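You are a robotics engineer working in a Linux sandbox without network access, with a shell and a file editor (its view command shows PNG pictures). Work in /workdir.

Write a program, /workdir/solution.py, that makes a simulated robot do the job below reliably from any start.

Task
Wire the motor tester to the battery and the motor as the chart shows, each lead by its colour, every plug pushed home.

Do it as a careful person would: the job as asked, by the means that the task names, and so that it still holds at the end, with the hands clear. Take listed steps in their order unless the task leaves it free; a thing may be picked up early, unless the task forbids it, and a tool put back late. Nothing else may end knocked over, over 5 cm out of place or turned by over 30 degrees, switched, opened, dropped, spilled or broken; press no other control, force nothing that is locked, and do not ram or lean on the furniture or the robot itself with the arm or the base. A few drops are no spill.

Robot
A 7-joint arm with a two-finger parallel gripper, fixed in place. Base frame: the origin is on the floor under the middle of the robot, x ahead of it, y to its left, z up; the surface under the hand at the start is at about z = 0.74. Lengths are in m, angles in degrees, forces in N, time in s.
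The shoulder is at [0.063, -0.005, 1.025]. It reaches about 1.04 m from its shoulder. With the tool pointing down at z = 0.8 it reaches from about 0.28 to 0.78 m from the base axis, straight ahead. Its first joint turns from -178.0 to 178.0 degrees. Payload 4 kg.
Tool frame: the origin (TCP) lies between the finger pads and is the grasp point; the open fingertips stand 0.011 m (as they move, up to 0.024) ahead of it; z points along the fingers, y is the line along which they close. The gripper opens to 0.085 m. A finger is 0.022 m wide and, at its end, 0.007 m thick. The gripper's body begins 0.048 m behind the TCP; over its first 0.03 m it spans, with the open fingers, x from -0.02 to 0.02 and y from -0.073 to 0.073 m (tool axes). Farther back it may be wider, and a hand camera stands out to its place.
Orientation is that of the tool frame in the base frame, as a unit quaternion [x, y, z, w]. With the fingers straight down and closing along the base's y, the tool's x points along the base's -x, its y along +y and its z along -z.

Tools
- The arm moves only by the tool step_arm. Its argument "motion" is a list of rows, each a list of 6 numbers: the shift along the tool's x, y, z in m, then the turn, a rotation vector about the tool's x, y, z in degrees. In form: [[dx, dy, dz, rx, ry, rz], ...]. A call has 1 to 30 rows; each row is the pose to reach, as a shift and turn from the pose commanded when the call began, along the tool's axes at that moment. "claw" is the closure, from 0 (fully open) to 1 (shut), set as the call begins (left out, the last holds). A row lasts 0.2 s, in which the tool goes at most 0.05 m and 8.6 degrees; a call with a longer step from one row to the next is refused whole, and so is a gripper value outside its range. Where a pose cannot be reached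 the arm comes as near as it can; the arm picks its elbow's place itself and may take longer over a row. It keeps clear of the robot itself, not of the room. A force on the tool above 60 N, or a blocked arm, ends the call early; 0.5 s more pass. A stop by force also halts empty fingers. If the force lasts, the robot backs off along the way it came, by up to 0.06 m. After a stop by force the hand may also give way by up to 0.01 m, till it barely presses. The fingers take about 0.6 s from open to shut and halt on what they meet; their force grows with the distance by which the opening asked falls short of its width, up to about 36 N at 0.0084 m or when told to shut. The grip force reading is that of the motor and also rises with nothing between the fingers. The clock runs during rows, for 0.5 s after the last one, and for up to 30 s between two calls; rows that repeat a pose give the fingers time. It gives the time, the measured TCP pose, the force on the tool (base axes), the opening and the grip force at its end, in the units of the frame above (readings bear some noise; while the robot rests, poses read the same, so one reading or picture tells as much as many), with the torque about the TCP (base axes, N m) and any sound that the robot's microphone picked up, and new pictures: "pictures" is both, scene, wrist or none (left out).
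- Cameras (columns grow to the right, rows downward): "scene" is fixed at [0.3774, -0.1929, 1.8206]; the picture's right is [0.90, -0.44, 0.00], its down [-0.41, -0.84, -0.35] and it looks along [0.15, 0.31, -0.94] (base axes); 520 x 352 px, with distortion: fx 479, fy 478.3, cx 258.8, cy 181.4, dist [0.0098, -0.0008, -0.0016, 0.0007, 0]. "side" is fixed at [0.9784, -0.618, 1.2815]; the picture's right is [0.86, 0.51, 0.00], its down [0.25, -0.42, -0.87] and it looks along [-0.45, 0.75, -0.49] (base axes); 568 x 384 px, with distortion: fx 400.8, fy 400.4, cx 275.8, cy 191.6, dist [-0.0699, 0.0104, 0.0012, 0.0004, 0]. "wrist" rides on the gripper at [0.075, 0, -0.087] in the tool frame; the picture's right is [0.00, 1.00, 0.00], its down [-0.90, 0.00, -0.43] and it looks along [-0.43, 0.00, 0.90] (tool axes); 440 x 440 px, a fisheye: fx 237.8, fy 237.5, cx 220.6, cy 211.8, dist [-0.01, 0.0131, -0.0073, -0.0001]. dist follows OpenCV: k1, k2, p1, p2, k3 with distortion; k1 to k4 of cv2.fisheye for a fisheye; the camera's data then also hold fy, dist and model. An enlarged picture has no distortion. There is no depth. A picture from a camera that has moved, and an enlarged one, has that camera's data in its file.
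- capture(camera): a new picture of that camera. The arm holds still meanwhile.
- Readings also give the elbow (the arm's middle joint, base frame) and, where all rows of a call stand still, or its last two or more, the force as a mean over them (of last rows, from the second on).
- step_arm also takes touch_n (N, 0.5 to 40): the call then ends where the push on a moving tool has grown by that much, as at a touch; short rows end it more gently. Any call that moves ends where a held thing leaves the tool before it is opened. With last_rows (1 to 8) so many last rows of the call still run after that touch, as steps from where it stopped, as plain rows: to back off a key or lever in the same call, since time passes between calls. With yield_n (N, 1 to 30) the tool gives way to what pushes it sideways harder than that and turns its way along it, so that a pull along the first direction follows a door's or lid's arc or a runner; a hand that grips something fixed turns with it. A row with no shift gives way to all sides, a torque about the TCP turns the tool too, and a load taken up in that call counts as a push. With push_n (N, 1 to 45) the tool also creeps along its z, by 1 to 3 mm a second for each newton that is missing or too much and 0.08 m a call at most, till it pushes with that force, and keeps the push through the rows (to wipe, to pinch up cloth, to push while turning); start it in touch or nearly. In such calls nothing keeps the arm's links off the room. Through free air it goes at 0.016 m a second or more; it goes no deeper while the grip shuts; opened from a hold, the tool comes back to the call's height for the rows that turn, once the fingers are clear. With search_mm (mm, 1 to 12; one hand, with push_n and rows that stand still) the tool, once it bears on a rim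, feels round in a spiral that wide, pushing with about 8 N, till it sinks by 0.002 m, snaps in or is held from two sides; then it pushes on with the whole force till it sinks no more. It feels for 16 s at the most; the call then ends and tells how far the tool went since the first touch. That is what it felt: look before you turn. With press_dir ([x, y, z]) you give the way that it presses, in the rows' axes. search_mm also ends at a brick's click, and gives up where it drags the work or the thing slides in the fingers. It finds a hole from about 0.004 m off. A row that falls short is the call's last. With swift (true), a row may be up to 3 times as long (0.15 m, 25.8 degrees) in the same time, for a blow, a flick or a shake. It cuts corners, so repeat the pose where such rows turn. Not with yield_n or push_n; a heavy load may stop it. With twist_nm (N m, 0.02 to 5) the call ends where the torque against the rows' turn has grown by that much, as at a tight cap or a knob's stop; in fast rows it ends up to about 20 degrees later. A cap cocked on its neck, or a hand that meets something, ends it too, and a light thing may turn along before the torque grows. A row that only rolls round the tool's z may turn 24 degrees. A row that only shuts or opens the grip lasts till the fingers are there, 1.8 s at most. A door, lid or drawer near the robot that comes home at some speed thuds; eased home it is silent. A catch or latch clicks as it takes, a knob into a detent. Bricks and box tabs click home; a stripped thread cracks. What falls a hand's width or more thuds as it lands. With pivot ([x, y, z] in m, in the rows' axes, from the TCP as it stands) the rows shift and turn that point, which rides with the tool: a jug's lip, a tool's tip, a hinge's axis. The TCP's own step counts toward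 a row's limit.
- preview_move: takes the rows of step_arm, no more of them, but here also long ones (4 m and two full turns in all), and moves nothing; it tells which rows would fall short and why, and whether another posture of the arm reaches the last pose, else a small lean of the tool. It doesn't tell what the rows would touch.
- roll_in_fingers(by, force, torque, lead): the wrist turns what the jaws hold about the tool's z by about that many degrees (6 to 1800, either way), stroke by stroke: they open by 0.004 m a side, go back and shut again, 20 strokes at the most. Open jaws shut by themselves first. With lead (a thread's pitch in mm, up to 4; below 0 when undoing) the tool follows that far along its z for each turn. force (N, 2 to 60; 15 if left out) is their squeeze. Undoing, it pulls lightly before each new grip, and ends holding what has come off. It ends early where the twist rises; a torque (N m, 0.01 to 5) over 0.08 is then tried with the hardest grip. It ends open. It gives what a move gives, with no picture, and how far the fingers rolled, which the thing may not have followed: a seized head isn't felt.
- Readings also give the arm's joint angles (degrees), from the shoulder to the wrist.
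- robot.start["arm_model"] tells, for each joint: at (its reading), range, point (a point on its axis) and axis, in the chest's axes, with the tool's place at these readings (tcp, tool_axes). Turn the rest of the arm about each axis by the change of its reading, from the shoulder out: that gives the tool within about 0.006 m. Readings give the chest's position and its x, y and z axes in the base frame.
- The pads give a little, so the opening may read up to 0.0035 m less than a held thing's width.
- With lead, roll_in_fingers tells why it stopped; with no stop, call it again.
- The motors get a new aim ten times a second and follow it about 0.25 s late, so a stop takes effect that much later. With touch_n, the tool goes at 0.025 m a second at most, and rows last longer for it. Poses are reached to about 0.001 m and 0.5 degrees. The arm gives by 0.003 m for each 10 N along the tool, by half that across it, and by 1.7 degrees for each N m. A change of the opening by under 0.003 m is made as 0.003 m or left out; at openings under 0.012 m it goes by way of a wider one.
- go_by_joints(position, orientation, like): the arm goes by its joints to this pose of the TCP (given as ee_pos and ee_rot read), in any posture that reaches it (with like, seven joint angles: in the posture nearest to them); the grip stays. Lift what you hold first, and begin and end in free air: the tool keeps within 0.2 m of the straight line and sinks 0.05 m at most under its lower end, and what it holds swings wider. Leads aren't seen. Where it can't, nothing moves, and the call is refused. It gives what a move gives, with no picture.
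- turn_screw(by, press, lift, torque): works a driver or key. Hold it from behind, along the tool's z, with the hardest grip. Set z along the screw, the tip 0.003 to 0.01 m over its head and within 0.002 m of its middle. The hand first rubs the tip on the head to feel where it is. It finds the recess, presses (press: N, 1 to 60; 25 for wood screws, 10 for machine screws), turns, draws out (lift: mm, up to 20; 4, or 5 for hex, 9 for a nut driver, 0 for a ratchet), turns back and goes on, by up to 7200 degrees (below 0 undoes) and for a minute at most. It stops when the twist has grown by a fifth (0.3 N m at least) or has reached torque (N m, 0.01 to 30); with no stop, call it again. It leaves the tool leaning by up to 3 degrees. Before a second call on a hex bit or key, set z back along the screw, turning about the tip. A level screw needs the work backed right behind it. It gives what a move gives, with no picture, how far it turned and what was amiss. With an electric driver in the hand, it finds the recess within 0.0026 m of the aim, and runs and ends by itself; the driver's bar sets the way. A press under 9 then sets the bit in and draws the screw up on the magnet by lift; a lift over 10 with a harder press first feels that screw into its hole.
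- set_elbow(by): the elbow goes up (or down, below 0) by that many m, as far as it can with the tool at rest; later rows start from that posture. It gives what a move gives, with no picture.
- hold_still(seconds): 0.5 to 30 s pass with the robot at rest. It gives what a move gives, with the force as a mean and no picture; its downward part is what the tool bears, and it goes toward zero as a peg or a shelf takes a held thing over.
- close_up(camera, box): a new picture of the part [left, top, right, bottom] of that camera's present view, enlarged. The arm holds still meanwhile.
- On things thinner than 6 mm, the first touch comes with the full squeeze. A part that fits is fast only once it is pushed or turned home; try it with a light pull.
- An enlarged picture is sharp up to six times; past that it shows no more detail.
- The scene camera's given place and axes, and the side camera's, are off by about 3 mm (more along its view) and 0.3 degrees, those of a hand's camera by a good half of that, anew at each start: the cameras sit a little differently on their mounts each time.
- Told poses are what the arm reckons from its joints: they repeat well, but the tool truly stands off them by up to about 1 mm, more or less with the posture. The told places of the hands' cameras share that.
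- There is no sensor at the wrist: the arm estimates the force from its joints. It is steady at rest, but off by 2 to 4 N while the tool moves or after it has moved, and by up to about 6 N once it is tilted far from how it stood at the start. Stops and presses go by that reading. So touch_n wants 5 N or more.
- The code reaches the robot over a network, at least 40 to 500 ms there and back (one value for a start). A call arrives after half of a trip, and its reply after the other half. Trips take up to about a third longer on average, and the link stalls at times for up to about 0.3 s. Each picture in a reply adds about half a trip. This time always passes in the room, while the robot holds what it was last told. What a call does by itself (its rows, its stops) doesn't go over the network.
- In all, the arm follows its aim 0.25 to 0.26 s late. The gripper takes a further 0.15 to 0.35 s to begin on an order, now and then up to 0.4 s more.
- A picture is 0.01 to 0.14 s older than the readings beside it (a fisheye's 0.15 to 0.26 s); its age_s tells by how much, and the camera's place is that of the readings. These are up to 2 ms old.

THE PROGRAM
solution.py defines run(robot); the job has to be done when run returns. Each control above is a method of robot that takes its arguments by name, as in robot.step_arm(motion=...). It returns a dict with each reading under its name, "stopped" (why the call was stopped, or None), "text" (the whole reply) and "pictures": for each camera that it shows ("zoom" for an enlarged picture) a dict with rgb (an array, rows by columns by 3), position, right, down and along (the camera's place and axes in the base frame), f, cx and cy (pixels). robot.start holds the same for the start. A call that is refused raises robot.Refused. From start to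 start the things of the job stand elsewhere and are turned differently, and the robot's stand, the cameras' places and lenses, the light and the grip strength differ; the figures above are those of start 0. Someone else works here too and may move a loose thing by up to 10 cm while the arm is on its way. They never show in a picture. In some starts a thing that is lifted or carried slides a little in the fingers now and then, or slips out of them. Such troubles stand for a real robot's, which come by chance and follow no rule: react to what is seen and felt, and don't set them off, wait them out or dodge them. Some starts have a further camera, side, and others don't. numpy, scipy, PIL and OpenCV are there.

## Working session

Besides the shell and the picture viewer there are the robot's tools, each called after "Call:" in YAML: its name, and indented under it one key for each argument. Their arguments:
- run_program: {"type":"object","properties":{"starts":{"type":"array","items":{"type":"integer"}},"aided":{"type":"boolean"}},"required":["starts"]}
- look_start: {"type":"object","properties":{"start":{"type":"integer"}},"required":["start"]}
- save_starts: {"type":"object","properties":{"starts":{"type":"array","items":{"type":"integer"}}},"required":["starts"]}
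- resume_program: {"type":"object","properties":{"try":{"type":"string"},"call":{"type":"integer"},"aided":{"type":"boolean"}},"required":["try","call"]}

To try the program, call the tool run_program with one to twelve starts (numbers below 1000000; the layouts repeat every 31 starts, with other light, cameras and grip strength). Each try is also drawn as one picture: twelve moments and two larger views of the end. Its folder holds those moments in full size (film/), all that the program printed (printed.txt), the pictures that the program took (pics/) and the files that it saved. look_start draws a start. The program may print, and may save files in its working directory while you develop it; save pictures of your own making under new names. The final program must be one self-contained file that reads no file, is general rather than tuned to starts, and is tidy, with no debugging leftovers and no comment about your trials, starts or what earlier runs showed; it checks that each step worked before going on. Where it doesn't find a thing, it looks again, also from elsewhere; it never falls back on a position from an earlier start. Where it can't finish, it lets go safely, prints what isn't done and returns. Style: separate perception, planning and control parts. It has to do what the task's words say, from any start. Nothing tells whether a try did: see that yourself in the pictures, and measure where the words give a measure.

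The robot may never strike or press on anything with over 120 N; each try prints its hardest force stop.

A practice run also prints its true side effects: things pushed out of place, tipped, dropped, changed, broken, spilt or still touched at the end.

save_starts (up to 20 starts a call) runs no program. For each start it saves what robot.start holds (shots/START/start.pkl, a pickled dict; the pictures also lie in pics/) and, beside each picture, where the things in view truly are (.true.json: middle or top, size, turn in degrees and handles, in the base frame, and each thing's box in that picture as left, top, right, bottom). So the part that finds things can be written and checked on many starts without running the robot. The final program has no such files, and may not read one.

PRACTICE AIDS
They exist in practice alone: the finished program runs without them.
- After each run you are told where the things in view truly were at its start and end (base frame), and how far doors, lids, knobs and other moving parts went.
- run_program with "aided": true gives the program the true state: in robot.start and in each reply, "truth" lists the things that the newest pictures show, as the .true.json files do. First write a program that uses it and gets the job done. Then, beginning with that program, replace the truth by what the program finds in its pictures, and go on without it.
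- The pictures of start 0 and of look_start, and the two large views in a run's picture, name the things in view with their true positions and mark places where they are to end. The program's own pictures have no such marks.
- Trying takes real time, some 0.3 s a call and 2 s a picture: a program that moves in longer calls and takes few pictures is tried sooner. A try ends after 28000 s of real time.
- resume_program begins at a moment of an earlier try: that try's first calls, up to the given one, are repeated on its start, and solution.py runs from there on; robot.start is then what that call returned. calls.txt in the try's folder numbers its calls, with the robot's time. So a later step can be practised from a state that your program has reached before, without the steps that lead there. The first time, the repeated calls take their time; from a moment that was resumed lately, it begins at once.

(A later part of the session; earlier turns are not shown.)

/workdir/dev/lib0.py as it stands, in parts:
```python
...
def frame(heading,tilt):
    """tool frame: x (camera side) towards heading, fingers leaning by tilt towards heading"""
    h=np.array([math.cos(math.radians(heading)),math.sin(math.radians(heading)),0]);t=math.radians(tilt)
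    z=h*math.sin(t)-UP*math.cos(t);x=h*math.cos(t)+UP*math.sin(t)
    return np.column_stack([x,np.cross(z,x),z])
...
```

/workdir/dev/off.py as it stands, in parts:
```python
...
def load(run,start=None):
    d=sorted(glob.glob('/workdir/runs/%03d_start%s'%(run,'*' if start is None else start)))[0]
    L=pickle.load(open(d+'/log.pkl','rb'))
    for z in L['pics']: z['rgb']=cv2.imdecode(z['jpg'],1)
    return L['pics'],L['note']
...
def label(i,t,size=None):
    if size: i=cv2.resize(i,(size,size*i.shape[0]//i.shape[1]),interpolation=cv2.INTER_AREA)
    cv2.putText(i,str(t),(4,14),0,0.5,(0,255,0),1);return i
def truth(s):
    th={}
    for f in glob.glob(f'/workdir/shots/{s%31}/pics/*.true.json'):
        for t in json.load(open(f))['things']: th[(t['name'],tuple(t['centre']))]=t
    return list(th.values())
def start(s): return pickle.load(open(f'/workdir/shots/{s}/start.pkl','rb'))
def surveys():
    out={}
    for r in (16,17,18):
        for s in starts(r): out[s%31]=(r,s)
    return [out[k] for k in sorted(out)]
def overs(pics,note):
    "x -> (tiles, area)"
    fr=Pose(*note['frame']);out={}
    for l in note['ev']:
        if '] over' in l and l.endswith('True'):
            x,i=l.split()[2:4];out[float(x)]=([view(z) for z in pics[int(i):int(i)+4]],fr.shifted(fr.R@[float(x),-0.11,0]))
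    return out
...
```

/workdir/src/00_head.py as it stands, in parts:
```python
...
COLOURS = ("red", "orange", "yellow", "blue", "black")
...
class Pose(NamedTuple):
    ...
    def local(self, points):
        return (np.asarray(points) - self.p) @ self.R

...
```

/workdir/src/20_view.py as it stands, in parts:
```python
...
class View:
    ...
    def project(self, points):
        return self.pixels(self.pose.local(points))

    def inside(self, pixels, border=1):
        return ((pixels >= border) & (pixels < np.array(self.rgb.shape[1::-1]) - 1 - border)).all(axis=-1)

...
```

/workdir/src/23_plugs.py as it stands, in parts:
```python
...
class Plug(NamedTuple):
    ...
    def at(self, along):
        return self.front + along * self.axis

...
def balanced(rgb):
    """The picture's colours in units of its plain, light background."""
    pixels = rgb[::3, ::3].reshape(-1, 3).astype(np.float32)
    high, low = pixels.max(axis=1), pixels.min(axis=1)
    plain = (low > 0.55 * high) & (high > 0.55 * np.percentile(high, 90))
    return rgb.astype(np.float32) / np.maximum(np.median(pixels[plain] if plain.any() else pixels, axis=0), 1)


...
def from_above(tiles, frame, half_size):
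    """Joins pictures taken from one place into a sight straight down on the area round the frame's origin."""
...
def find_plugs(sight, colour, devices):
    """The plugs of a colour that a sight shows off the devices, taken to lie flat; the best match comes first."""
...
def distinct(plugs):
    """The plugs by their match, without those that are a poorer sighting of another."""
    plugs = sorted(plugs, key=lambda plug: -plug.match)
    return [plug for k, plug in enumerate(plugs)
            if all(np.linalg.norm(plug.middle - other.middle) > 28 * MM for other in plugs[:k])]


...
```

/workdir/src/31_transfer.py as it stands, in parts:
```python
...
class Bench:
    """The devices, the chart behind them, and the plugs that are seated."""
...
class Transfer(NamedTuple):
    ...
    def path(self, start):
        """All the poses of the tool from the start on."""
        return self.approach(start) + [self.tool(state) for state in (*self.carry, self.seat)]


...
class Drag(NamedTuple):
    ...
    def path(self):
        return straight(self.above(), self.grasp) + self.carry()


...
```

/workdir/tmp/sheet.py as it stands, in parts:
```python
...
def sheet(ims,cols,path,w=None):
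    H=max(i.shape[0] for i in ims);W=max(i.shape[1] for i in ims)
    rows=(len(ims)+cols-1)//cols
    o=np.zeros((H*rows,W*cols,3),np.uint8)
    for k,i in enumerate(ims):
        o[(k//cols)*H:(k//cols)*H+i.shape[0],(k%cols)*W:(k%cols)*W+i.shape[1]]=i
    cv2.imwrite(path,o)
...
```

View /workdir/tmp/a.png

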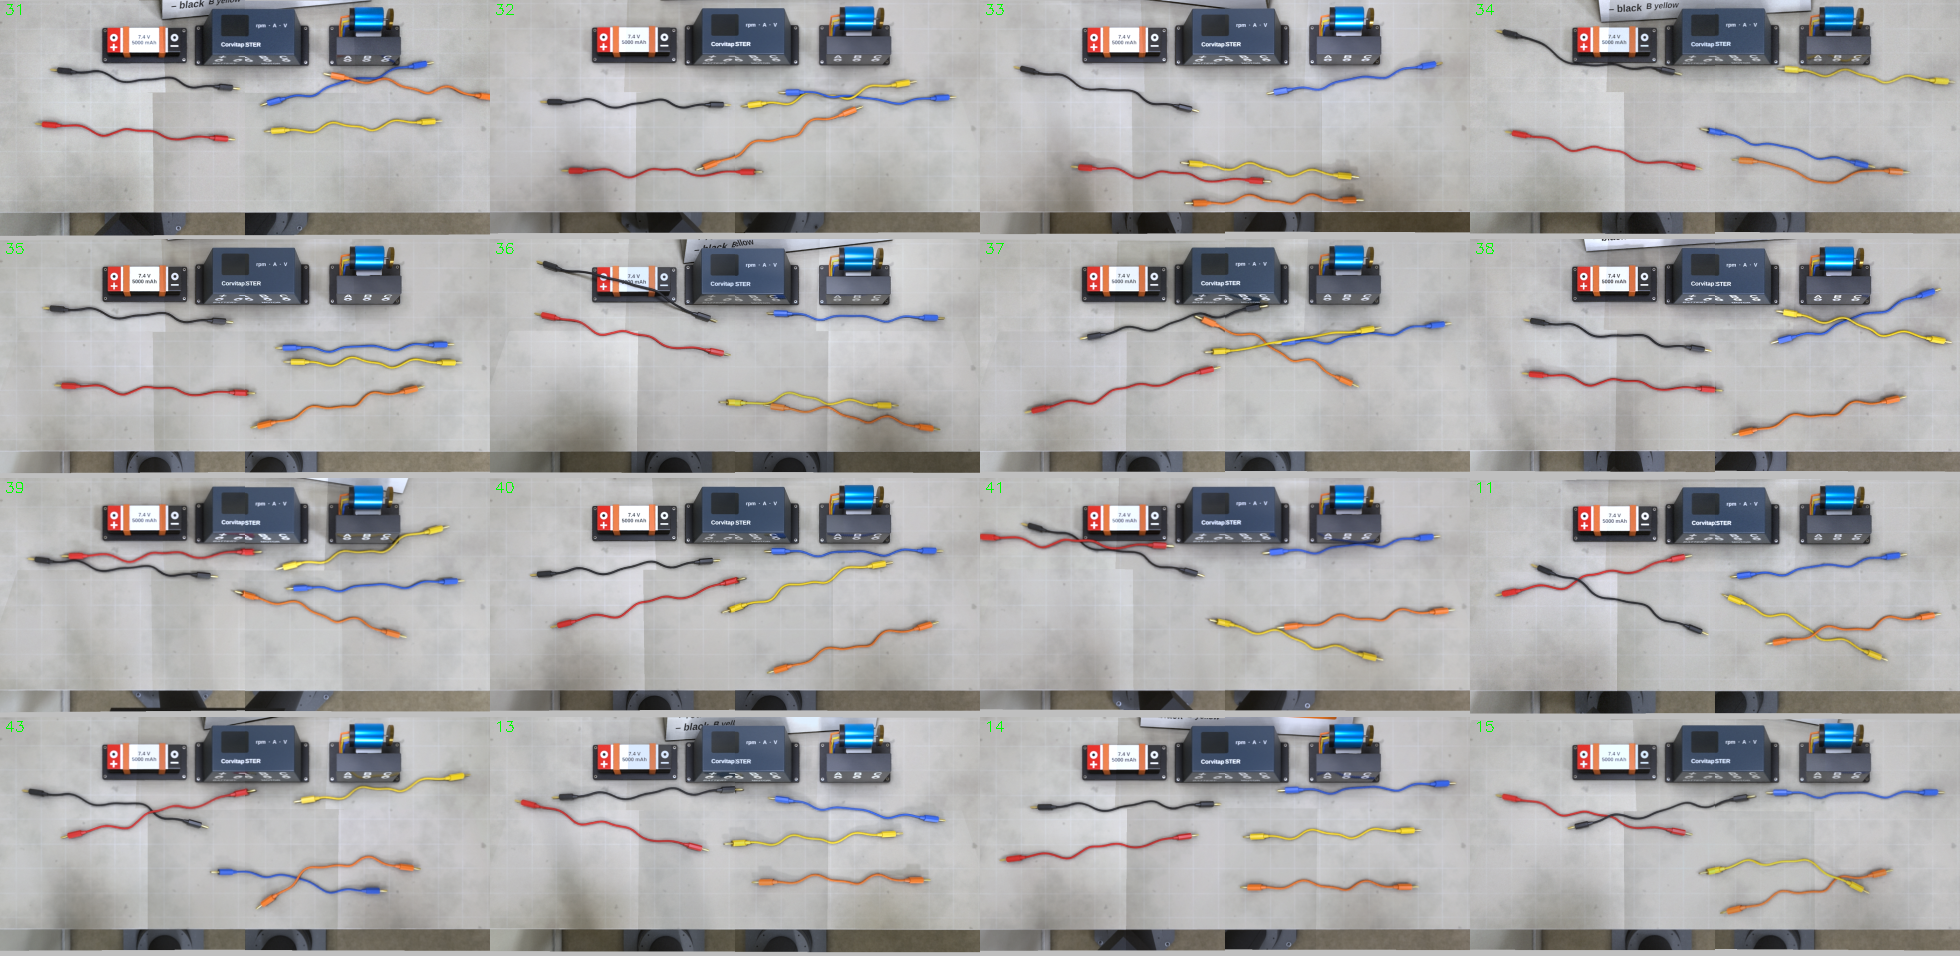

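View /workdir/tmp/b.png

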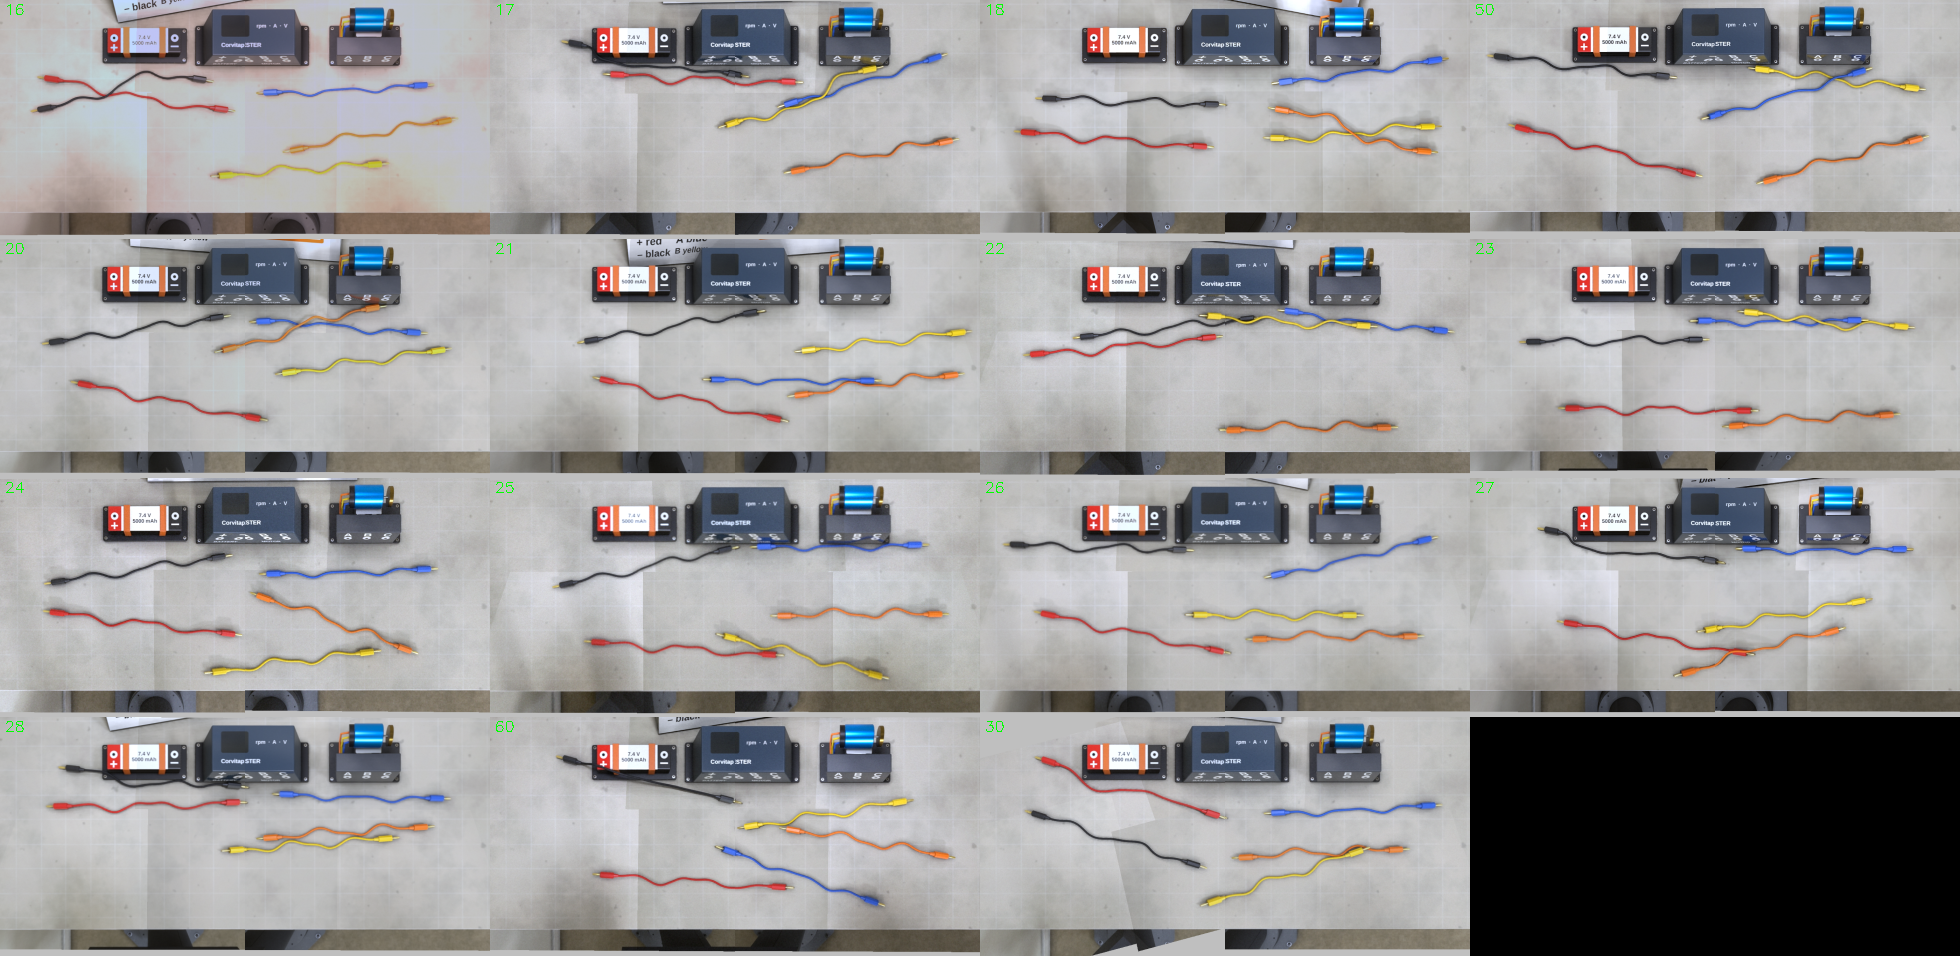

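```bash
cd /workdir
cat > tmp/v5.py <<'E'
from dev.off import *
ims=[]
for s,i in ((7,95),(7,None),(5,-2),(1,40),(2,79),(4,35),(8,43),(8,66)):
    pics,note=load(15,s)
    if i is None: i=[k for k,z in enumerate(pics) if z['tag']=='insert'][-2]
    if i<0: i+=len(pics)
    for k in (i,i+1):
        if pics[k]['tag']=='insert': ims.append(label(bgr(pics[k]),f"{s} {k} {pics[k]['what'][:2]} w{pics[k]['width']*1e3:.1f}",400))
sheet(ims,4,'tmp/a.png')
E
python tmp/v5.py; tail -12 runs/015_start5/ev.txt | cut -c1-170;  tail -20 runs/015_start7/ev.txt | cut -c1-170
```

```text
[722|1122|p303] down at [-340, -44, 27] err [0.79, 0.81, 0.11]
[723|1123|p303] pick tilt 35 open 20 sink 4.7 cost 7 turn 109 end -180 roll 0 w 11.5 [58, 58, -10, 80, -44, 28, 92]
[732|1146|p305] push 4 tip [-15.27, 0.69, -1.11] ang 0.3  |  the arm was blocked (arm near the robot's w 11.5
[735|1152|p305] push 7 tip [-2.92, 0.17, 1.81] ang 1.2  |  it sank and bears again, or is held from  w 11.5
[736|1155|p305] push 0 tip [-2.24, 0.26, 3.4] ang 2.6  |  w 11.5
[738|1163|p305] TROUBLE the plug does not go in
[740|1166|p305] == attempt red 0
[747|1176|p309] found ([-343, -39, 6] h-172 p0 m0.96) 1
[754|1192|p311] inspect ([-343, -39, 6] h-173 p0 m0.90)
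[757|1199|p311] down at [-330, -37, 27] err [0.02, 0.5, 0.14]
[758|1200|p311] pick tilt 35 open 20 sink 4.7 cost 5 turn 53 end 150 roll 0 w 11.5 [56, 66, -9, 58, -32, 56, 102]
[767|1218|p313] push 4 tip [-1.72, 0.27, 1.6] ang 1.8 heard: snap |  it sank and bears again, or is held from  w 11.5
[300|490|p87] inspect ([-295, -65, 6] h158 p0 m0.83)
[303|496|p87] down at [-281, -70, 25] err [0.19, 0.15, -0.74]
[304|497|p87] pick tilt 45 open 20 sink 4.7 cost 2 turn 52 end 120 roll 0 w 11.6 [16, 58, -31, 107, -59, 22, 138]
[313|513|p89] push 4 tip [-0.14, 0.04, 0.43] ang 1.3 heard: snap |  it sank and bears again, or is held from  w 11.6
[315|516|p89] == attempt red 0
[322|525|p93] found ([-347, -140, 6] h-174 p0 m0.99) 1
[329|540|p95] inspect ([-346, -140, 6] h-174 p0 m0.91)
[332|546|p95] down at [-332, -139, 25] err [0.4, -0.17, -0.2]
[333|548|p95] pick tilt 45 open 20 sink 4.7 cost 3 turn 24 end 120 roll 0 w 11.6 [29, 57, -19, 100, -45, 43, 138]
[342|574|p97] push 4 tip [-0.59, 4.35, -8.1] ang 1.8  |  it sank and bears again, or is held from  w 11.6
[343|576|p97] push 0 tip [-0.14, 6.71, -6.73] ang 2.9  |  w 11.6
[346|597|p97] push 7 tip [0.52, 5.08, -3.3] ang 1.3  |  it sank and bears again, or is held from  w 11.6
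[347|600|p97] push 0 tip [0.66, 7.26, -2.56] ang 2.1  |  w 11.6
[349|606|p97] TROUBLE the plug does not go in
[351|609|p97] == attempt red 0
[358|620|p101] found ([-344, -138, 6] h-169 p0 m0.99) 1
[365|635|p103] inspect ([-343, -138, 6] h-168 p0 m0.90)
[368|641|p103] down at [-329, -135, 25] err [0.69, -0.14, -0.07]
[369|642|p103] pick tilt 45 open 20 sink 4.7 cost 2 turn 18 end 120 roll 0 w 11.6 [31, 58, -17, 95, -40, 49, 137]
[378|658|p105] push 4 tip [-0.69, -0.06, 0.16] ang 1.3 heard: snap |  it sank and bears again, or is held from  w 11.6
```

View /workdir/tmp/a.png

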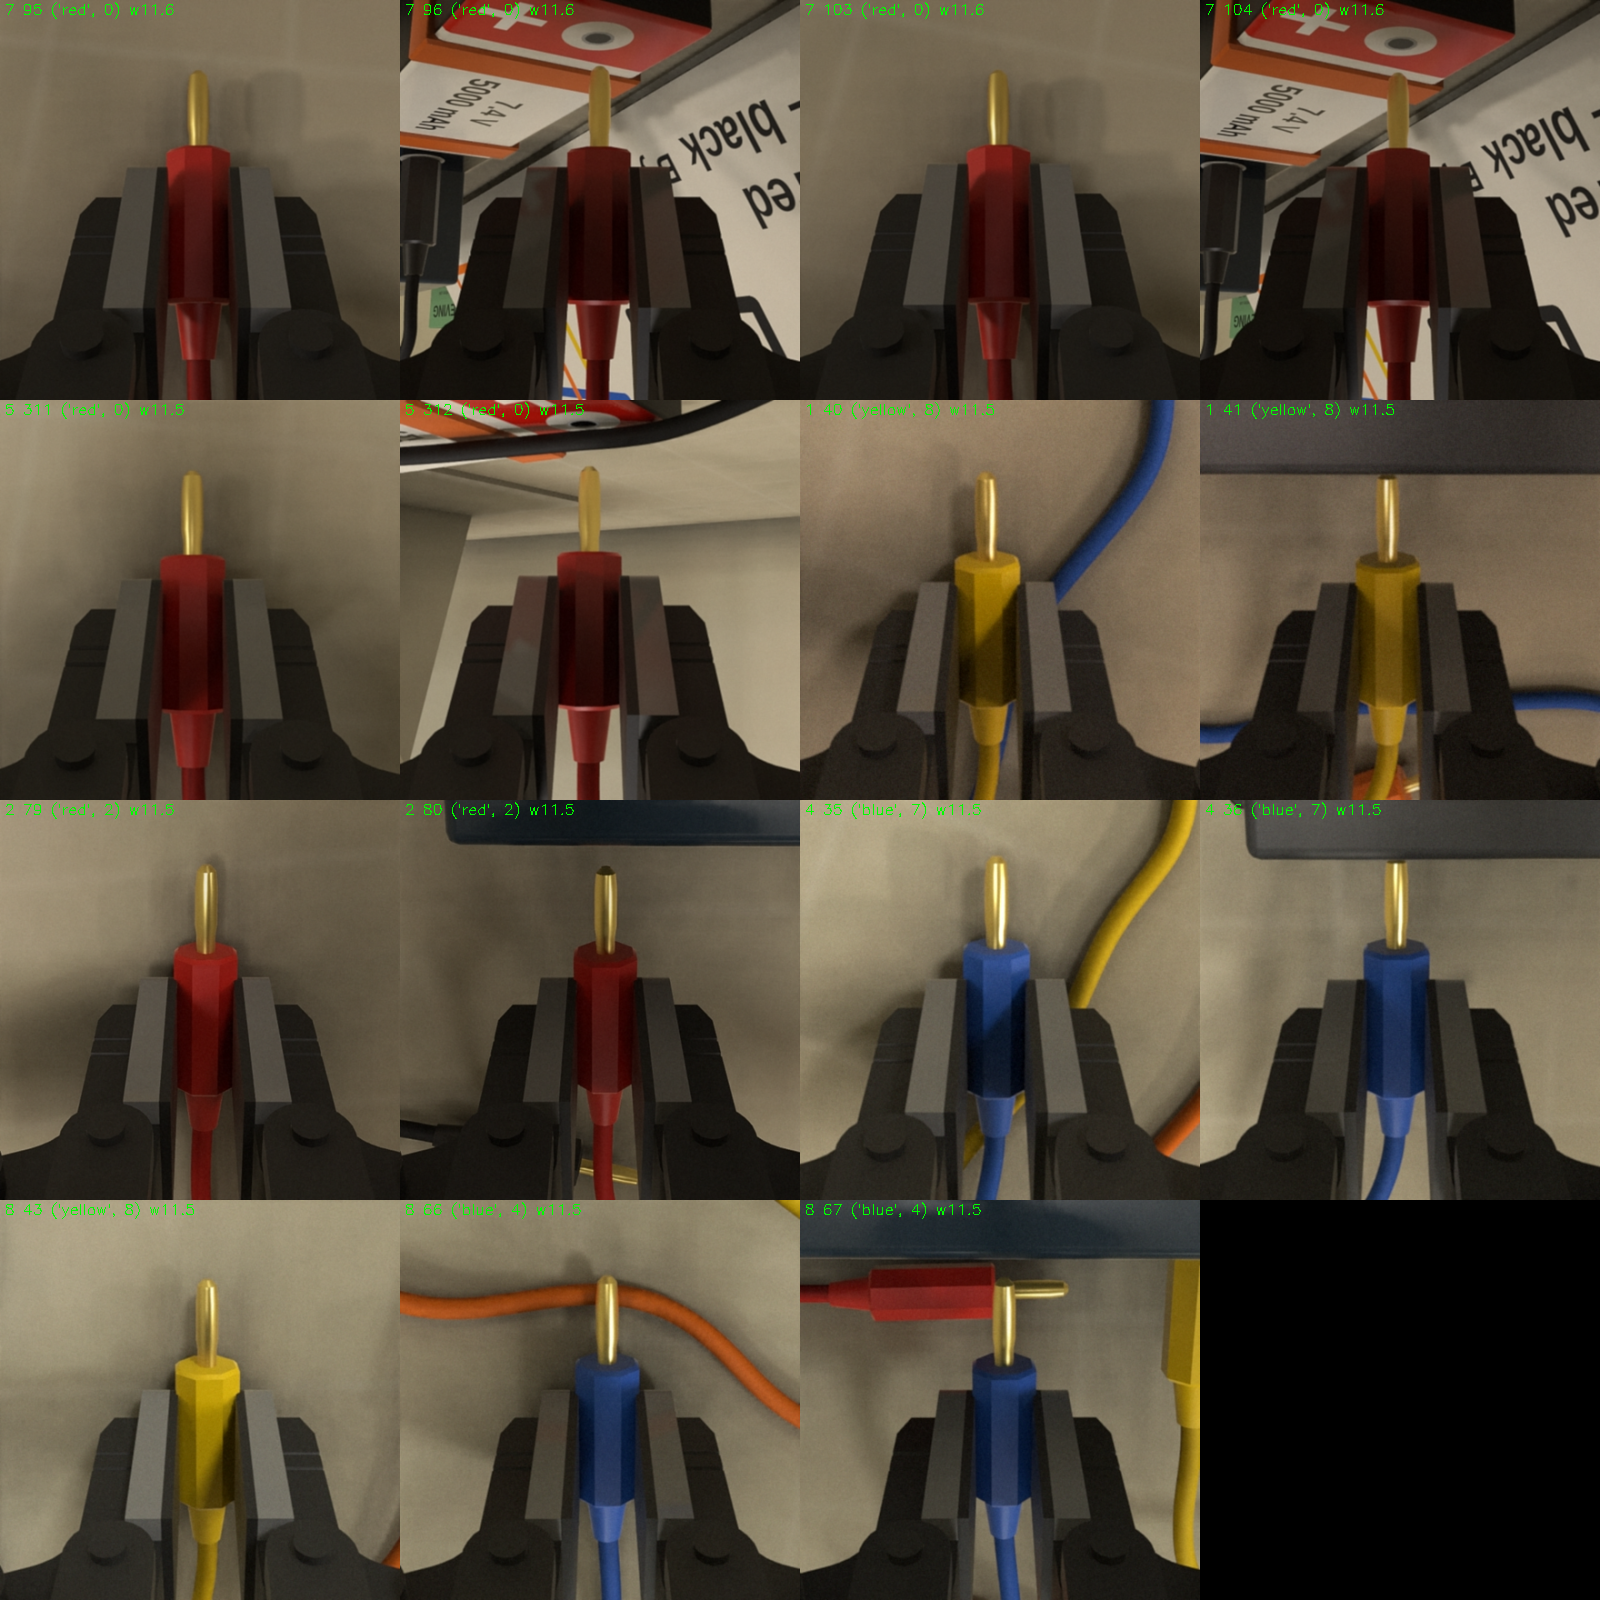

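Call:
save_starts:
  starts: [1000,1001,1002,1003,1004,1005,1006,1007,1008,1009,1010,1011,1012,1013,1014,1015,1016,1017,1018,1019]

```text
shots/1000: start.pkl, pics/000_scene.true.json, pics/000_wrist.true.json, pics/000_side.true.json
shots/1001: start.pkl, pics/000_scene.true.json, pics/000_wrist.true.json, pics/000_side.true.json
shots/1002: start.pkl, pics/000_scene.true.json, pics/000_wrist.true.json, pics/000_side.true.json
shots/1003: start.pkl, pics/000_scene.true.json, pics/000_wrist.true.json, pics/000_side.true.json
shots/1004: start.pkl, pics/000_scene.true.json, pics/000_wrist.true.json, pics/000_side.true.json
shots/1005: start.pkl, pics/000_scene.true.json, pics/000_wrist.true.json, pics/000_side.true.json
shots/1006: start.pkl, pics/000_scene.true.json, pics/000_wrist.true.json, pics/000_side.true.json
shots/1007: start.pkl, pics/000_scene.true.json, pics/000_wrist.true.json, pics/000_side.true.json
shots/1008: start.pkl, pics/000_scene.true.json, pics/000_wrist.true.json, pics/000_side.true.json
shots/1009: start.pkl, pics/000_scene.true.json, pics/000_wrist.true.json, pics/000_side.true.json
shots/1010: start.pkl, pics/000_scene.true.json, pics/000_wrist.true.json, pics/000_side.true.json
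shots/1011: start.pkl, pics/000_scene.true.json, pics/000_wrist.true.json, pics/000_side.true.json
shots/1012: start.pkl, pics/000_scene.true.json, pics/000_wrist.true.json, pics/000_side.true.json
shots/1013: start.pkl, pics/000_scene.true.json, pics/000_wrist.true.json, pics/000_side.true.json
shots/1014: start.pkl, pics/000_scene.true.json, pics/000_wrist.true.json, pics/000_side.true.json
shots/1015: start.pkl, pics/000_scene.true.json, pics/000_wrist.true.json, pics/000_side.true.json
shots/1016: start.pkl, pics/000_scene.true.json, pics/000_wrist.true.json, pics/000_side.true.json
shots/1017: start.pkl, pics/000_scene.true.json, pics/000_wrist.true.json, pics/000_side.true.json
shots/1018: start.pkl, pics/000_scene.true.json, pics/000_wrist.true.json, pics/000_side.true.json
shots/1019: start.pkl, pics/000_scene.true.json, pics/000_wrist.true.json, pics/000_side.true.json
```

```bash
cd /workdir && grep -h REFUSED runs/01[5678]*/ev.txt | cut -c1-220 | head -20; grep -n "blocked" runs/015_start5/calls.txt | cut -c1-400 | head; sed -n 730,733p runs/015_start5/calls.txt | cut -c1-300
```

```text
[13|11|p8] REFUSED go_by_joints it found no way there; nothing moved [64, 17, 96, 111, -28, 56, -148] [127, 48, 113, 106, -58, 84, -130]
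[13|11|p8] REFUSED go_by_joints it found no way there; nothing moved [64, 17, 96, 111, -28, 56, -148] [128, 45, 109, 105, -57, 84, -119]
[13|11|p8] REFUSED go_by_joints it found no way there; nothing moved [64, 17, 96, 111, -28, 56, -148] [124, 52, 115, 105, -57, 86, -142]
[12|9|p8] REFUSED go_by_joints it found no way there; nothing moved [65, 17, 96, 111, -28, 56, -148] [127, 48, 113, 106, -58, 84, -130]
[12|9|p8] REFUSED go_by_joints it found no way there; nothing moved [65, 17, 96, 111, -28, 56, -148] [128, 45, 109, 105, -57, 84, -119]
[12|9|p8] REFUSED go_by_joints it found no way there; nothing moved [65, 17, 96, 111, -28, 56, -148] [125, 52, 115, 105, -57, 86, -142]
[12|10|p8] REFUSED go_by_joints it found no way there; nothing moved [65, 17, 96, 111, -28, 56, -148] [127, 48, 113, 106, -58, 84, -130]
[12|10|p8] REFUSED go_by_joints it found no way there; nothing moved [65, 17, 96, 111, -28, 56, -148] [128, 45, 109, 105, -57, 84, -119]
[12|10|p8] REFUSED go_by_joints it found no way there; nothing moved [65, 17, 96, 111, -28, 56, -148] [125, 52, 115, 105, -57, 86, -142]
730 1136.5 s step_arm
731 1137.7 s step_arm
732 1145.6 s step_arm
733 1146.8 s step_arm
```

Call:
save_starts:
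  starts: [1020,1021,1022,1023,1024,1025,1026,1027,1028,1029,1030,1031,1032,1033,1034,1035,1036,1037,1038,1039]

```text
shots/1020: start.pkl, pics/000_scene.true.json, pics/000_wrist.true.json, pics/000_side.true.json
shots/1021: start.pkl, pics/000_scene.true.json, pics/000_wrist.true.json, pics/000_side.true.json
shots/1022: start.pkl, pics/000_scene.true.json, pics/000_wrist.true.json, pics/000_side.true.json
shots/1023: start.pkl, pics/000_scene.true.json, pics/000_wrist.true.json, pics/000_side.true.json
shots/1024: start.pkl, pics/000_scene.true.json, pics/000_wrist.true.json, pics/000_side.true.json
shots/1025: start.pkl, pics/000_scene.true.json, pics/000_wrist.true.json, pics/000_side.true.json
shots/1026: start.pkl, pics/000_scene.true.json, pics/000_wrist.true.json, pics/000_side.true.json
shots/1027: start.pkl, pics/000_scene.true.json, pics/000_wrist.true.json, pics/000_side.true.json
shots/1028: start.pkl, pics/000_scene.true.json, pics/000_wrist.true.json, pics/000_side.true.json
shots/1029: start.pkl, pics/000_scene.true.json, pics/000_wrist.true.json, pics/000_side.true.json
shots/1030: start.pkl, pics/000_scene.true.json, pics/000_wrist.true.json, pics/000_side.true.json
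shots/1031: start.pkl, pics/000_scene.true.json, pics/000_wrist.true.json, pics/000_side.true.json
shots/1032: start.pkl, pics/000_scene.true.json, pics/000_wrist.true.json, pics/000_side.true.json
shots/1033: start.pkl, pics/000_scene.true.json, pics/000_wrist.true.json, pics/000_side.true.json
shots/1034: start.pkl, pics/000_scene.true.json, pics/000_wrist.true.json, pics/000_side.true.json
shots/1035: start.pkl, pics/000_scene.true.json, pics/000_wrist.true.json, pics/000_side.true.json
shots/1036: start.pkl, pics/000_scene.true.json, pics/000_wrist.true.json, pics/000_side.true.json
shots/1037: start.pkl, pics/000_scene.true.json, pics/000_wrist.true.json, pics/000_side.true.json
shots/1038: start.pkl, pics/000_scene.true.json, pics/000_wrist.true.json, pics/000_side.true.json
shots/1039: start.pkl, pics/000_scene.true.json, pics/000_wrist.true.json, pics/000_side.true.json
```

Call:
save_starts:
  starts: [1040,1041,1042,1043,1044,1045,1046,1047,1048,1049,1050,1051,1052,1053,1054,1055,1056,1057,1058,1059]

```text
shots/1040: start.pkl, pics/000_scene.true.json, pics/000_wrist.true.json, pics/000_side.true.json
shots/1041: start.pkl, pics/000_scene.true.json, pics/000_wrist.true.json, pics/000_side.true.json
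shots/1042: start.pkl, pics/000_scene.true.json, pics/000_wrist.true.json, pics/000_side.true.json
shots/1043: start.pkl, pics/000_scene.true.json, pics/000_wrist.true.json, pics/000_side.true.json
shots/1044: start.pkl, pics/000_scene.true.json, pics/000_wrist.true.json, pics/000_side.true.json
shots/1045: start.pkl, pics/000_scene.true.json, pics/000_wrist.true.json, pics/000_side.true.json
shots/1046: start.pkl, pics/000_scene.true.json, pics/000_wrist.true.json, pics/000_side.true.json
shots/1047: start.pkl, pics/000_scene.true.json, pics/000_wrist.true.json, pics/000_side.true.json
shots/1048: start.pkl, pics/000_scene.true.json, pics/000_wrist.true.json, pics/000_side.true.json
shots/1049: start.pkl, pics/000_scene.true.json, pics/000_wrist.true.json, pics/000_side.true.json
shots/1050: start.pkl, pics/000_scene.true.json, pics/000_wrist.true.json, pics/000_side.true.json
shots/1051: start.pkl, pics/000_scene.true.json, pics/000_wrist.true.json, pics/000_side.true.json
shots/1052: start.pkl, pics/000_scene.true.json, pics/000_wrist.true.json, pics/000_side.true.json
shots/1053: start.pkl, pics/000_scene.true.json, pics/000_wrist.true.json, pics/000_side.true.json
shots/1054: start.pkl, pics/000_scene.true.json, pics/000_wrist.true.json, pics/000_side.true.json
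shots/1055: start.pkl, pics/000_scene.true.json, pics/000_wrist.true.json, pics/000_side.true.json
shots/1056: start.pkl, pics/000_scene.true.json, pics/000_wrist.true.json, pics/000_side.true.json
shots/1057: start.pkl, pics/000_scene.true.json, pics/000_wrist.true.json, pics/000_side.true.json
shots/1058: start.pkl, pics/000_scene.true.json, pics/000_wrist.true.json, pics/000_side.true.json
shots/1059: start.pkl, pics/000_scene.true.json, pics/000_wrist.true.json, pics/000_side.true.json
```

Call:
save_starts:
  starts: [1060,1061,1062,1063,1064,1065,1066,1067,1068,1069,1070,1071,1072,1073,1074,1075,1076,1077,1078,1079]

```text
shots/1060: start.pkl, pics/000_scene.true.json, pics/000_wrist.true.json, pics/000_side.true.json
shots/1061: start.pkl, pics/000_scene.true.json, pics/000_wrist.true.json, pics/000_side.true.json
shots/1062: start.pkl, pics/000_scene.true.json, pics/000_wrist.true.json, pics/000_side.true.json
shots/1063: start.pkl, pics/000_scene.true.json, pics/000_wrist.true.json, pics/000_side.true.json
shots/1064: start.pkl, pics/000_scene.true.json, pics/000_wrist.true.json, pics/000_side.true.json
shots/1065: start.pkl, pics/000_scene.true.json, pics/000_wrist.true.json, pics/000_side.true.json
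shots/1066: start.pkl, pics/000_scene.true.json, pics/000_wrist.true.json, pics/000_side.true.json
shots/1067: start.pkl, pics/000_scene.true.json, pics/000_wrist.true.json, pics/000_side.true.json
shots/1068: start.pkl, pics/000_scene.true.json, pics/000_wrist.true.json, pics/000_side.true.json
shots/1069: start.pkl, pics/000_scene.true.json, pics/000_wrist.true.json, pics/000_side.true.json
shots/1070: start.pkl, pics/000_scene.true.json, pics/000_wrist.true.json, pics/000_side.true.json
shots/1071: start.pkl, pics/000_scene.true.json, pics/000_wrist.true.json, pics/000_side.true.json
shots/1072: start.pkl, pics/000_scene.true.json, pics/000_wrist.true.json, pics/000_side.true.json
shots/1073: start.pkl, pics/000_scene.true.json, pics/000_wrist.true.json, pics/000_side.true.json
shots/1074: start.pkl, pics/000_scene.true.json, pics/000_wrist.true.json, pics/000_side.true.json
shots/1075: start.pkl, pics/000_scene.true.json, pics/000_wrist.true.json, pics/000_side.true.json
shots/1076: start.pkl, pics/000_scene.true.json, pics/000_wrist.true.json, pics/000_side.true.json
shots/1077: start.pkl, pics/000_scene.true.json, pics/000_wrist.true.json, pics/000_side.true.json
shots/1078: start.pkl, pics/000_scene.true.json, pics/000_wrist.true.json, pics/000_side.true.json
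shots/1079: start.pkl, pics/000_scene.true.json, pics/000_wrist.true.json, pics/000_side.true.json
```

Call:
save_starts:
  starts: [1080,1081,1082,1083,1084,1085,1086,1087,1088,1089,1090,1091,1092,1093,1094,1095,1096,1097,1098,1099]

```text
shots/1080: start.pkl, pics/000_scene.true.json, pics/000_wrist.true.json, pics/000_side.true.json
shots/1081: start.pkl, pics/000_scene.true.json, pics/000_wrist.true.json, pics/000_side.true.json
shots/1082: start.pkl, pics/000_scene.true.json, pics/000_wrist.true.json, pics/000_side.true.json
shots/1083: start.pkl, pics/000_scene.true.json, pics/000_wrist.true.json, pics/000_side.true.json
shots/1084: start.pkl, pics/000_scene.true.json, pics/000_wrist.true.json, pics/000_side.true.json
shots/1085: start.pkl, pics/000_scene.true.json, pics/000_wrist.true.json, pics/000_side.true.json
shots/1086: start.pkl, pics/000_scene.true.json, pics/000_wrist.true.json, pics/000_side.true.json
shots/1087: start.pkl, pics/000_scene.true.json, pics/000_wrist.true.json, pics/000_side.true.json
shots/1088: start.pkl, pics/000_scene.true.json, pics/000_wrist.true.json, pics/000_side.true.json
shots/1089: start.pkl, pics/000_scene.true.json, pics/000_wrist.true.json, pics/000_side.true.json
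shots/1090: start.pkl, pics/000_scene.true.json, pics/000_wrist.true.json, pics/000_side.true.json
shots/1091: start.pkl, pics/000_scene.true.json, pics/000_wrist.true.json, pics/000_side.true.json
shots/1092: start.pkl, pics/000_scene.true.json, pics/000_wrist.true.json, pics/000_side.true.json
shots/1093: start.pkl, pics/000_scene.true.json, pics/000_wrist.true.json, pics/000_side.true.json
shots/1094: start.pkl, pics/000_scene.true.json, pics/000_wrist.true.json, pics/000_side.true.json
shots/1095: start.pkl, pics/000_scene.true.json, pics/000_wrist.true.json, pics/000_side.true.json
shots/1096: start.pkl, pics/000_scene.true.json, pics/000_wrist.true.json, pics/000_side.true.json
shots/1097: start.pkl, pics/000_scene.true.json, pics/000_wrist.true.json, pics/000_side.true.json
shots/1098: start.pkl, pics/000_scene.true.json, pics/000_wrist.true.json, pics/000_side.true.json
shots/1099: start.pkl, pics/000_scene.true.json, pics/000_wrist.true.json, pics/000_side.true.json
```

Call:
save_starts:
  starts: [1100,1101,1102,1103,1104,1105,1106,1107,1108,1109,1110,1111,1112,1113,1114,1115,1116,1117,1118,1119]

```text
shots/1100: start.pkl, pics/000_scene.true.json, pics/000_wrist.true.json, pics/000_side.true.json
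shots/1101: start.pkl, pics/000_scene.true.json, pics/000_wrist.true.json, pics/000_side.true.json
shots/1102: start.pkl, pics/000_scene.true.json, pics/000_wrist.true.json, pics/000_side.true.json
shots/1103: start.pkl, pics/000_scene.true.json, pics/000_wrist.true.json, pics/000_side.true.json
shots/1104: start.pkl, pics/000_scene.true.json, pics/000_wrist.true.json, pics/000_side.true.json
shots/1105: start.pkl, pics/000_scene.true.json, pics/000_wrist.true.json, pics/000_side.true.json
shots/1106: start.pkl, pics/000_scene.true.json, pics/000_wrist.true.json, pics/000_side.true.json
shots/1107: start.pkl, pics/000_scene.true.json, pics/000_wrist.true.json, pics/000_side.true.json
shots/1108: start.pkl, pics/000_scene.true.json, pics/000_wrist.true.json, pics/000_side.true.json
shots/1109: start.pkl, pics/000_scene.true.json, pics/000_wrist.true.json, pics/000_side.true.json
shots/1110: start.pkl, pics/000_scene.true.json, pics/000_wrist.true.json, pics/000_side.true.json
shots/1111: start.pkl, pics/000_scene.true.json, pics/000_wrist.true.json, pics/000_side.true.json
shots/1112: start.pkl, pics/000_scene.true.json, pics/000_wrist.true.json, pics/000_side.true.json
shots/1113: start.pkl, pics/000_scene.true.json, pics/000_wrist.true.json, pics/000_side.true.json
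shots/1114: start.pkl, pics/000_scene.true.json, pics/000_wrist.true.json, pics/000_side.true.json
shots/1115: start.pkl, pics/000_scene.true.json, pics/000_wrist.true.json, pics/000_side.true.json
shots/1116: start.pkl, pics/000_scene.true.json, pics/000_wrist.true.json, pics/000_side.true.json
shots/1117: start.pkl, pics/000_scene.true.json, pics/000_wrist.true.json, pics/000_side.true.json
shots/1118: start.pkl, pics/000_scene.true.json, pics/000_wrist.true.json, pics/000_side.true.json
shots/1119: start.pkl, pics/000_scene.true.json, pics/000_wrist.true.json, pics/000_side.true.json
```

```bash
cd /workdir; cat > tmp/v6.py <<'E'
from dev.off import *
import os
rows=[]
for s in list(range(31))+list(range(1000,1120)):
    if not os.path.exists(f'shots/{s}'): continue
    st=start(s);im=np.asarray(st['pictures']['wrist']['rgb'])
    c=im[60:230,120:320].reshape(-1,3).astype(float)
    p=np.percentile(c,75,axis=0)
    g=im[60:230,120:320,1].astype(np.float32);noise=1.48*np.median(np.abs(g-cv2.GaussianBlur(g,(0,0),1.5)))
    rows.append((s,*p,noise))
a=np.array(rows)
def show(name,key,n=6):
    print(name,[(int(r[0]),*r[1:4].astype(int).tolist(),round(r[4],1)) for r in a[np.argsort(key)[:n]]])
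show('bright',-a[:,1:4].mean(1),12);show('dark',a[:,1:4].mean(1));show('warm',a[:,3]/a[:,1]);show('cold',-a[:,3]/a[:,1]);show('green',-a[:,2]**2/a[:,1]/a[:,3]);show('magenta',a[:,2]**2/a[:,1]/a[:,3]);show('noisy',-a[:,4]/a[:,2])
print(np.percentile(a[:,2],[0,5,25,50,75,95,100]))
E
python tmp/v6.py | sed 's/np.float64//g'
```

```text
bright [(20, 255, 254, 209, (1.5)), (16, 255, 253, 200, (1.2)), (4, 225, 207, 169, (2.2)), (1101, 218, 203, 174, (3.0)), (13, 213, 197, 174, (1.5)), (1081, 217, 195, 169, (2.6)), (1002, 223, 195, 161, (2.5)), (1114, 200, 193, 174, (2.8)), (1075, 203, 192, 165, (1.4)), (1010, 206, 192, 157, (2.4)), (1118, 200, 190, 162, (2.1)), (30, 201, 186, 164, (2.1))]
dark [(1078, 88, 71, 49, (1.5)), (1001, 88, 72, 52, (1.4)), (1036, 106, 91, 65, (1.7)), (1091, 106, 92, 70, (1.6)), (1069, 112, 95, 68, (2.0)), (7, 111, 99, 79, (1.2))]
warm [(1078, 88, 71, 49, (1.5)), (1005, 192, 143, 107, (2.0)), (18, 177, 140, 103, (1.1)), (1001, 88, 72, 52, (1.4)), (1069, 112, 95, 68, (2.0)), (1036, 106, 91, 65, (1.7))]
cold [(1015, 186, 182, 173, (1.3)), (1114, 200, 193, 174, (2.8)), (1095, 160, 154, 137, (1.4)), (1034, 179, 175, 153, (1.5)), (1003, 171, 165, 146, (2.5)), (1083, 159, 154, 135, (1.5))]
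green [(16, 255, 253, 200, (1.2)), (20, 255, 254, 209, (1.5)), (1036, 106, 91, 65, (1.7)), (1046, 150, 142, 113, (1.7)), (1063, 124, 109, 81, (1.9)), (1069, 112, 95, 68, (2.0))]
magenta [(1005, 192, 143, 107, (2.0)), (1045, 175, 141, 113, (2.0)), (1015, 186, 182, 173, (1.3)), (1081, 217, 195, 169, (2.6)), (1035, 160, 148, 132, (1.8)), (1073, 169, 151, 130, (1.2))]
noisy [(1093, 120, 108, 89, (2.6)), (1069, 112, 95, 68, (2.0)), (1078, 88, 71, 49, (1.5)), (1102, 147, 128, 102, (2.7)), (6, 133, 125, 104, (2.5)), (1001, 88, 72, 52, (1.4))]
[ 71.  108.5 143.5 157.  170.  192.5 254. ]
```

```bash
cd /workdir; cat > dev/t_plugs.py <<'E'
from dev.off import *
import time
from multiprocessing import Pool
def one(rs):
    r,s=rs;pics,note=load(r,s);o=overs(pics,note);bench=Bench({k:Pose(*v) for k,v in note['poses'].items()})
    t0=time.process_time()
    sights=[from_above(*o[x],(0.3,0.22)) for x in (0.17,-0.21)]
    T=truth(s);out=[]
    for c in COLOURS:
        plugs=distinct([p for si in sights for p in find_plugs(si,c,bench.devices)])
        tr=[np.array(t['centre']) for t in T if t['name']==c+' plug']
        used=set();res=[]
        for q in tr:
            d=[np.linalg.norm((p.at(-0.010)-q)[:2]) for p in plugs]
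            if d and min(d)<0.008: k=int(np.argmin(d));used.add(k);res.append('%.2f'%plugs[k].match)
            else: res.append('MISS%s'%(bench.frame.local(q)[:2]*1e3).round().astype(int).tolist())
        res+=['F%.2f%s'%(p.match,(bench.frame.local(p.middle)[:2]*1e3).round().astype(int).tolist()) for k,p in enumerate(plugs) if k not in used]
        out.append(c[0:3]+' '+' '.join(res))
    return '%d %.1fs | '%(s,time.process_time()-t0)+' | '.join(out)
if __name__=='__main__':
    with Pool(4) as p: print('\n'.join(p.map(one,surveys())))
E
nproc; python -m dev.t_plugs
```

```text
2
31 1.0s | red 0.99 0.99 | ora 0.95 MISS[466, -63] F0.63[454, -63] | yel 0.98 0.97 | blu 0.98 0.92 | bla 0.91 0.98
32 1.0s | red 0.98 0.95 | ora 0.97 0.96 | yel 0.98 0.89 | blu 0.96 0.93 | bla 0.95 0.98
33 1.0s | red 0.97 0.97 | ora 0.97 0.90 | yel 0.98 0.94 | blu 0.96 0.95 | bla 0.90 0.99
34 1.1s | red 0.99 0.96 | ora 0.94 0.89 | yel 0.86 0.80 | blu 0.97 0.93 | bla 0.88 0.76
35 1.1s | red 0.99 0.99 | ora 0.97 0.97 | yel 0.97 0.98 | blu 0.97 0.95 | bla 0.89 0.93
36 1.0s | red 0.97 0.98 | ora 0.82 0.98 | yel 0.98 0.98 | blu 0.91 0.97 | bla 0.87 0.99
37 1.1s | red 0.98 0.99 | ora 0.97 0.98 | yel 0.98 0.91 | blu MISS[105, -78] 0.87 F0.52[123, -74] | bla 0.90 0.54
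38 0.9s | red 0.99 0.99 | ora 0.97 0.97 | yel 0.95 0.95 | blu 0.98 0.94 | bla 0.94 0.95
39 1.1s | red 0.89 0.94 | ora 0.99 0.96 | yel 0.91 0.82 | blu 0.96 0.87 | bla 0.88 0.88
40 1.1s | red 0.99 0.98 | ora 0.97 0.98 | yel 0.98 0.92 | blu 0.95 0.91 | bla 0.95 0.94
41 1.0s | red 0.73 0.91 | ora 0.91 0.90 | yel 0.97 0.93 | blu 0.91 0.82 | bla 0.92 0.97
11 1.0s | red 0.98 0.96 | ora 0.96 0.95 | yel 0.98 0.96 | blu 0.98 0.88 | bla 0.95 0.92
43 1.1s | red 0.98 0.95 | ora 0.94 0.98 | yel 0.88 0.91 | blu 0.96 0.98 | bla 0.90 0.80
13 1.0s | red 0.96 0.97 | ora 0.96 0.98 | yel 0.99 0.98 | blu 0.92 0.97 | bla 0.91 0.70
14 1.0s | red 0.98 0.95 | ora 0.96 0.93 | yel 0.97 0.92 | blu 0.93 0.85 | bla 0.94 0.97
15 1.0s | red 0.97 0.98 | ora 0.98 0.96 | yel 0.98 0.96 | blu 0.88 0.88 | bla 0.95 0.85
16 0.9s | red 0.97 0.98 | ora 0.61 MISS[381, -111] | yel 0.97 0.93 F0.61[378, -113] | blu 0.93 0.89 | bla 0.98 0.84
17 1.0s | red 0.95 0.97 | ora 0.98 0.94 | yel 0.98 0.77 | blu 0.97 0.92 | bla 0.74 0.74
18 1.0s | red 0.99 0.98 | ora 0.98 0.98 | yel 0.97 0.99 | blu 0.94 0.95 | bla 0.98 0.99
50 1.1s | red 0.99 0.98 | ora 0.98 0.97 | yel 0.92 0.93 | blu 0.98 0.96 | bla 0.90 0.85
20 1.1s | red 0.99 0.94 | ora 0.99 0.79 | yel 0.95 0.91 | blu 0.97 0.92 | bla 0.87 0.90
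21 1.0s | red 0.99 0.91 | ora 0.95 0.95 | yel 0.91 0.90 | blu 0.97 0.98 | bla 0.97 0.70
22 1.0s | red 0.99 0.99 | ora 0.97 0.95 | yel 0.95 0.93 F0.51[51, -32] | blu 0.96 0.86 | bla 0.95 0.55
23 1.1s | red 0.98 0.90 | ora 0.98 0.97 | yel 0.93 0.91 | blu 0.95 0.89 | bla 0.96 0.97
24 1.1s | red 0.98 0.97 | ora 0.99 0.96 | yel 0.94 0.92 | blu 0.98 0.94 | bla 0.86 0.84
25 1.1s | red 0.97 0.94 | ora 0.91 0.98 | yel 0.96 0.86 | blu 0.80 0.94 | bla 0.95 0.61
26 1.0s | red 0.98 0.96 | ora 0.96 0.88 | yel 0.98 0.98 | blu 0.90 0.87 | bla 0.89 0.74
27 0.9s | red 0.99 0.72 | ora 0.98 0.98 | yel 0.98 0.99 | blu 0.94 0.97 | bla 0.86 0.96
28 1.0s | red 0.97 0.94 | ora 0.98 0.93 | yel 0.98 0.96 | blu 0.94 0.81 | bla 0.90 0.56
60 1.0s | red 0.99 0.88 | ora 0.93 0.98 | yel 0.98 0.96 | blu 0.97 0.97 | bla 0.81 0.96
30 1.0s | red 0.97 0.98 | ora 0.99 0.96 | yel 0.97 0.96 | blu 0.94 0.85 | bla 0.98 0.94
```

```bash
cd /workdir && cat > tmp/v7.py <<'E'
from dev.off import *
ims=[]
for r,s in [(17,16),(16,20),(17,35),(16,13),(16,18),(17,38)]:
    pics,note=load(r,s);o=overs(pics,note);T=truth(s)
    tiles,area=o[0.17]
    line=''
    for c in ('red','orange','yellow'):
        for t in T:
            if t['name']==c+' plug':
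                q=np.array(t['centre'])
                for v in tiles+o[-0.21][0]:
                    px=v.project(q)
                    if v.inside(px,40) and px[1]<v.centre[1]:
                        u,w=px.astype(int);raw=v.rgb[w-25:w+25,u-25:u+25];b=cv2.GaussianBlur(balanced(v.rgb),(0,0),.7)[w-25:w+25,u-25:u+25].reshape(-1,3)
                        R,G,B=b.T;pur=np.hypot(R-G,G-B)/(b.max(1)+.15);m=pur>.3
                        hue=np.degrees(np.arctan2(G-B,R-G))[m]
                        line+=' %s %s'%(c[0],np.percentile(hue,[10,50,90]).round().astype(int).tolist())
                        if c!='red': ims.append(label(cv2.resize(raw[:,:,::-1],(200,200)),s))
                        break
    print(s,line)
sheet(ims,8,'tmp/a.png')
E
python tmp/v7.py
```

```text
16  r [1, 2, 3] r [1, 3, 5] o [42, 51, 57] o [35, 47, 53] y [78, 90, 90] y [77, 89, 90]
20  r [1, 2, 3] r [1, 2, 4] o [35, 46, 49] o [16, 37, 45] y [80, 93, 95] y [79, 92, 95]
35  r [1, 2, 3] r [1, 2, 5] o [32, 36, 37] o [30, 33, 36] y [-107, 80, 82] y [78, 81, 83]
13  r [0, 1, 2] r [0, 1, 3] o [32, 35, 37] o [28, 33, 34] y [79, 87, 91] y [78, 84, 87]
18  r [0, 2, 4] r [1, 3, 8] o [24, 32, 35] o [31, 36, 37] y [78, 80, 81] y [76, 80, 81]
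38  r [0, 2, 3] r [0, 1, 4] o [30, 33, 34] o [26, 30, 33] y [78, 79, 80] y [77, 79, 80]
```

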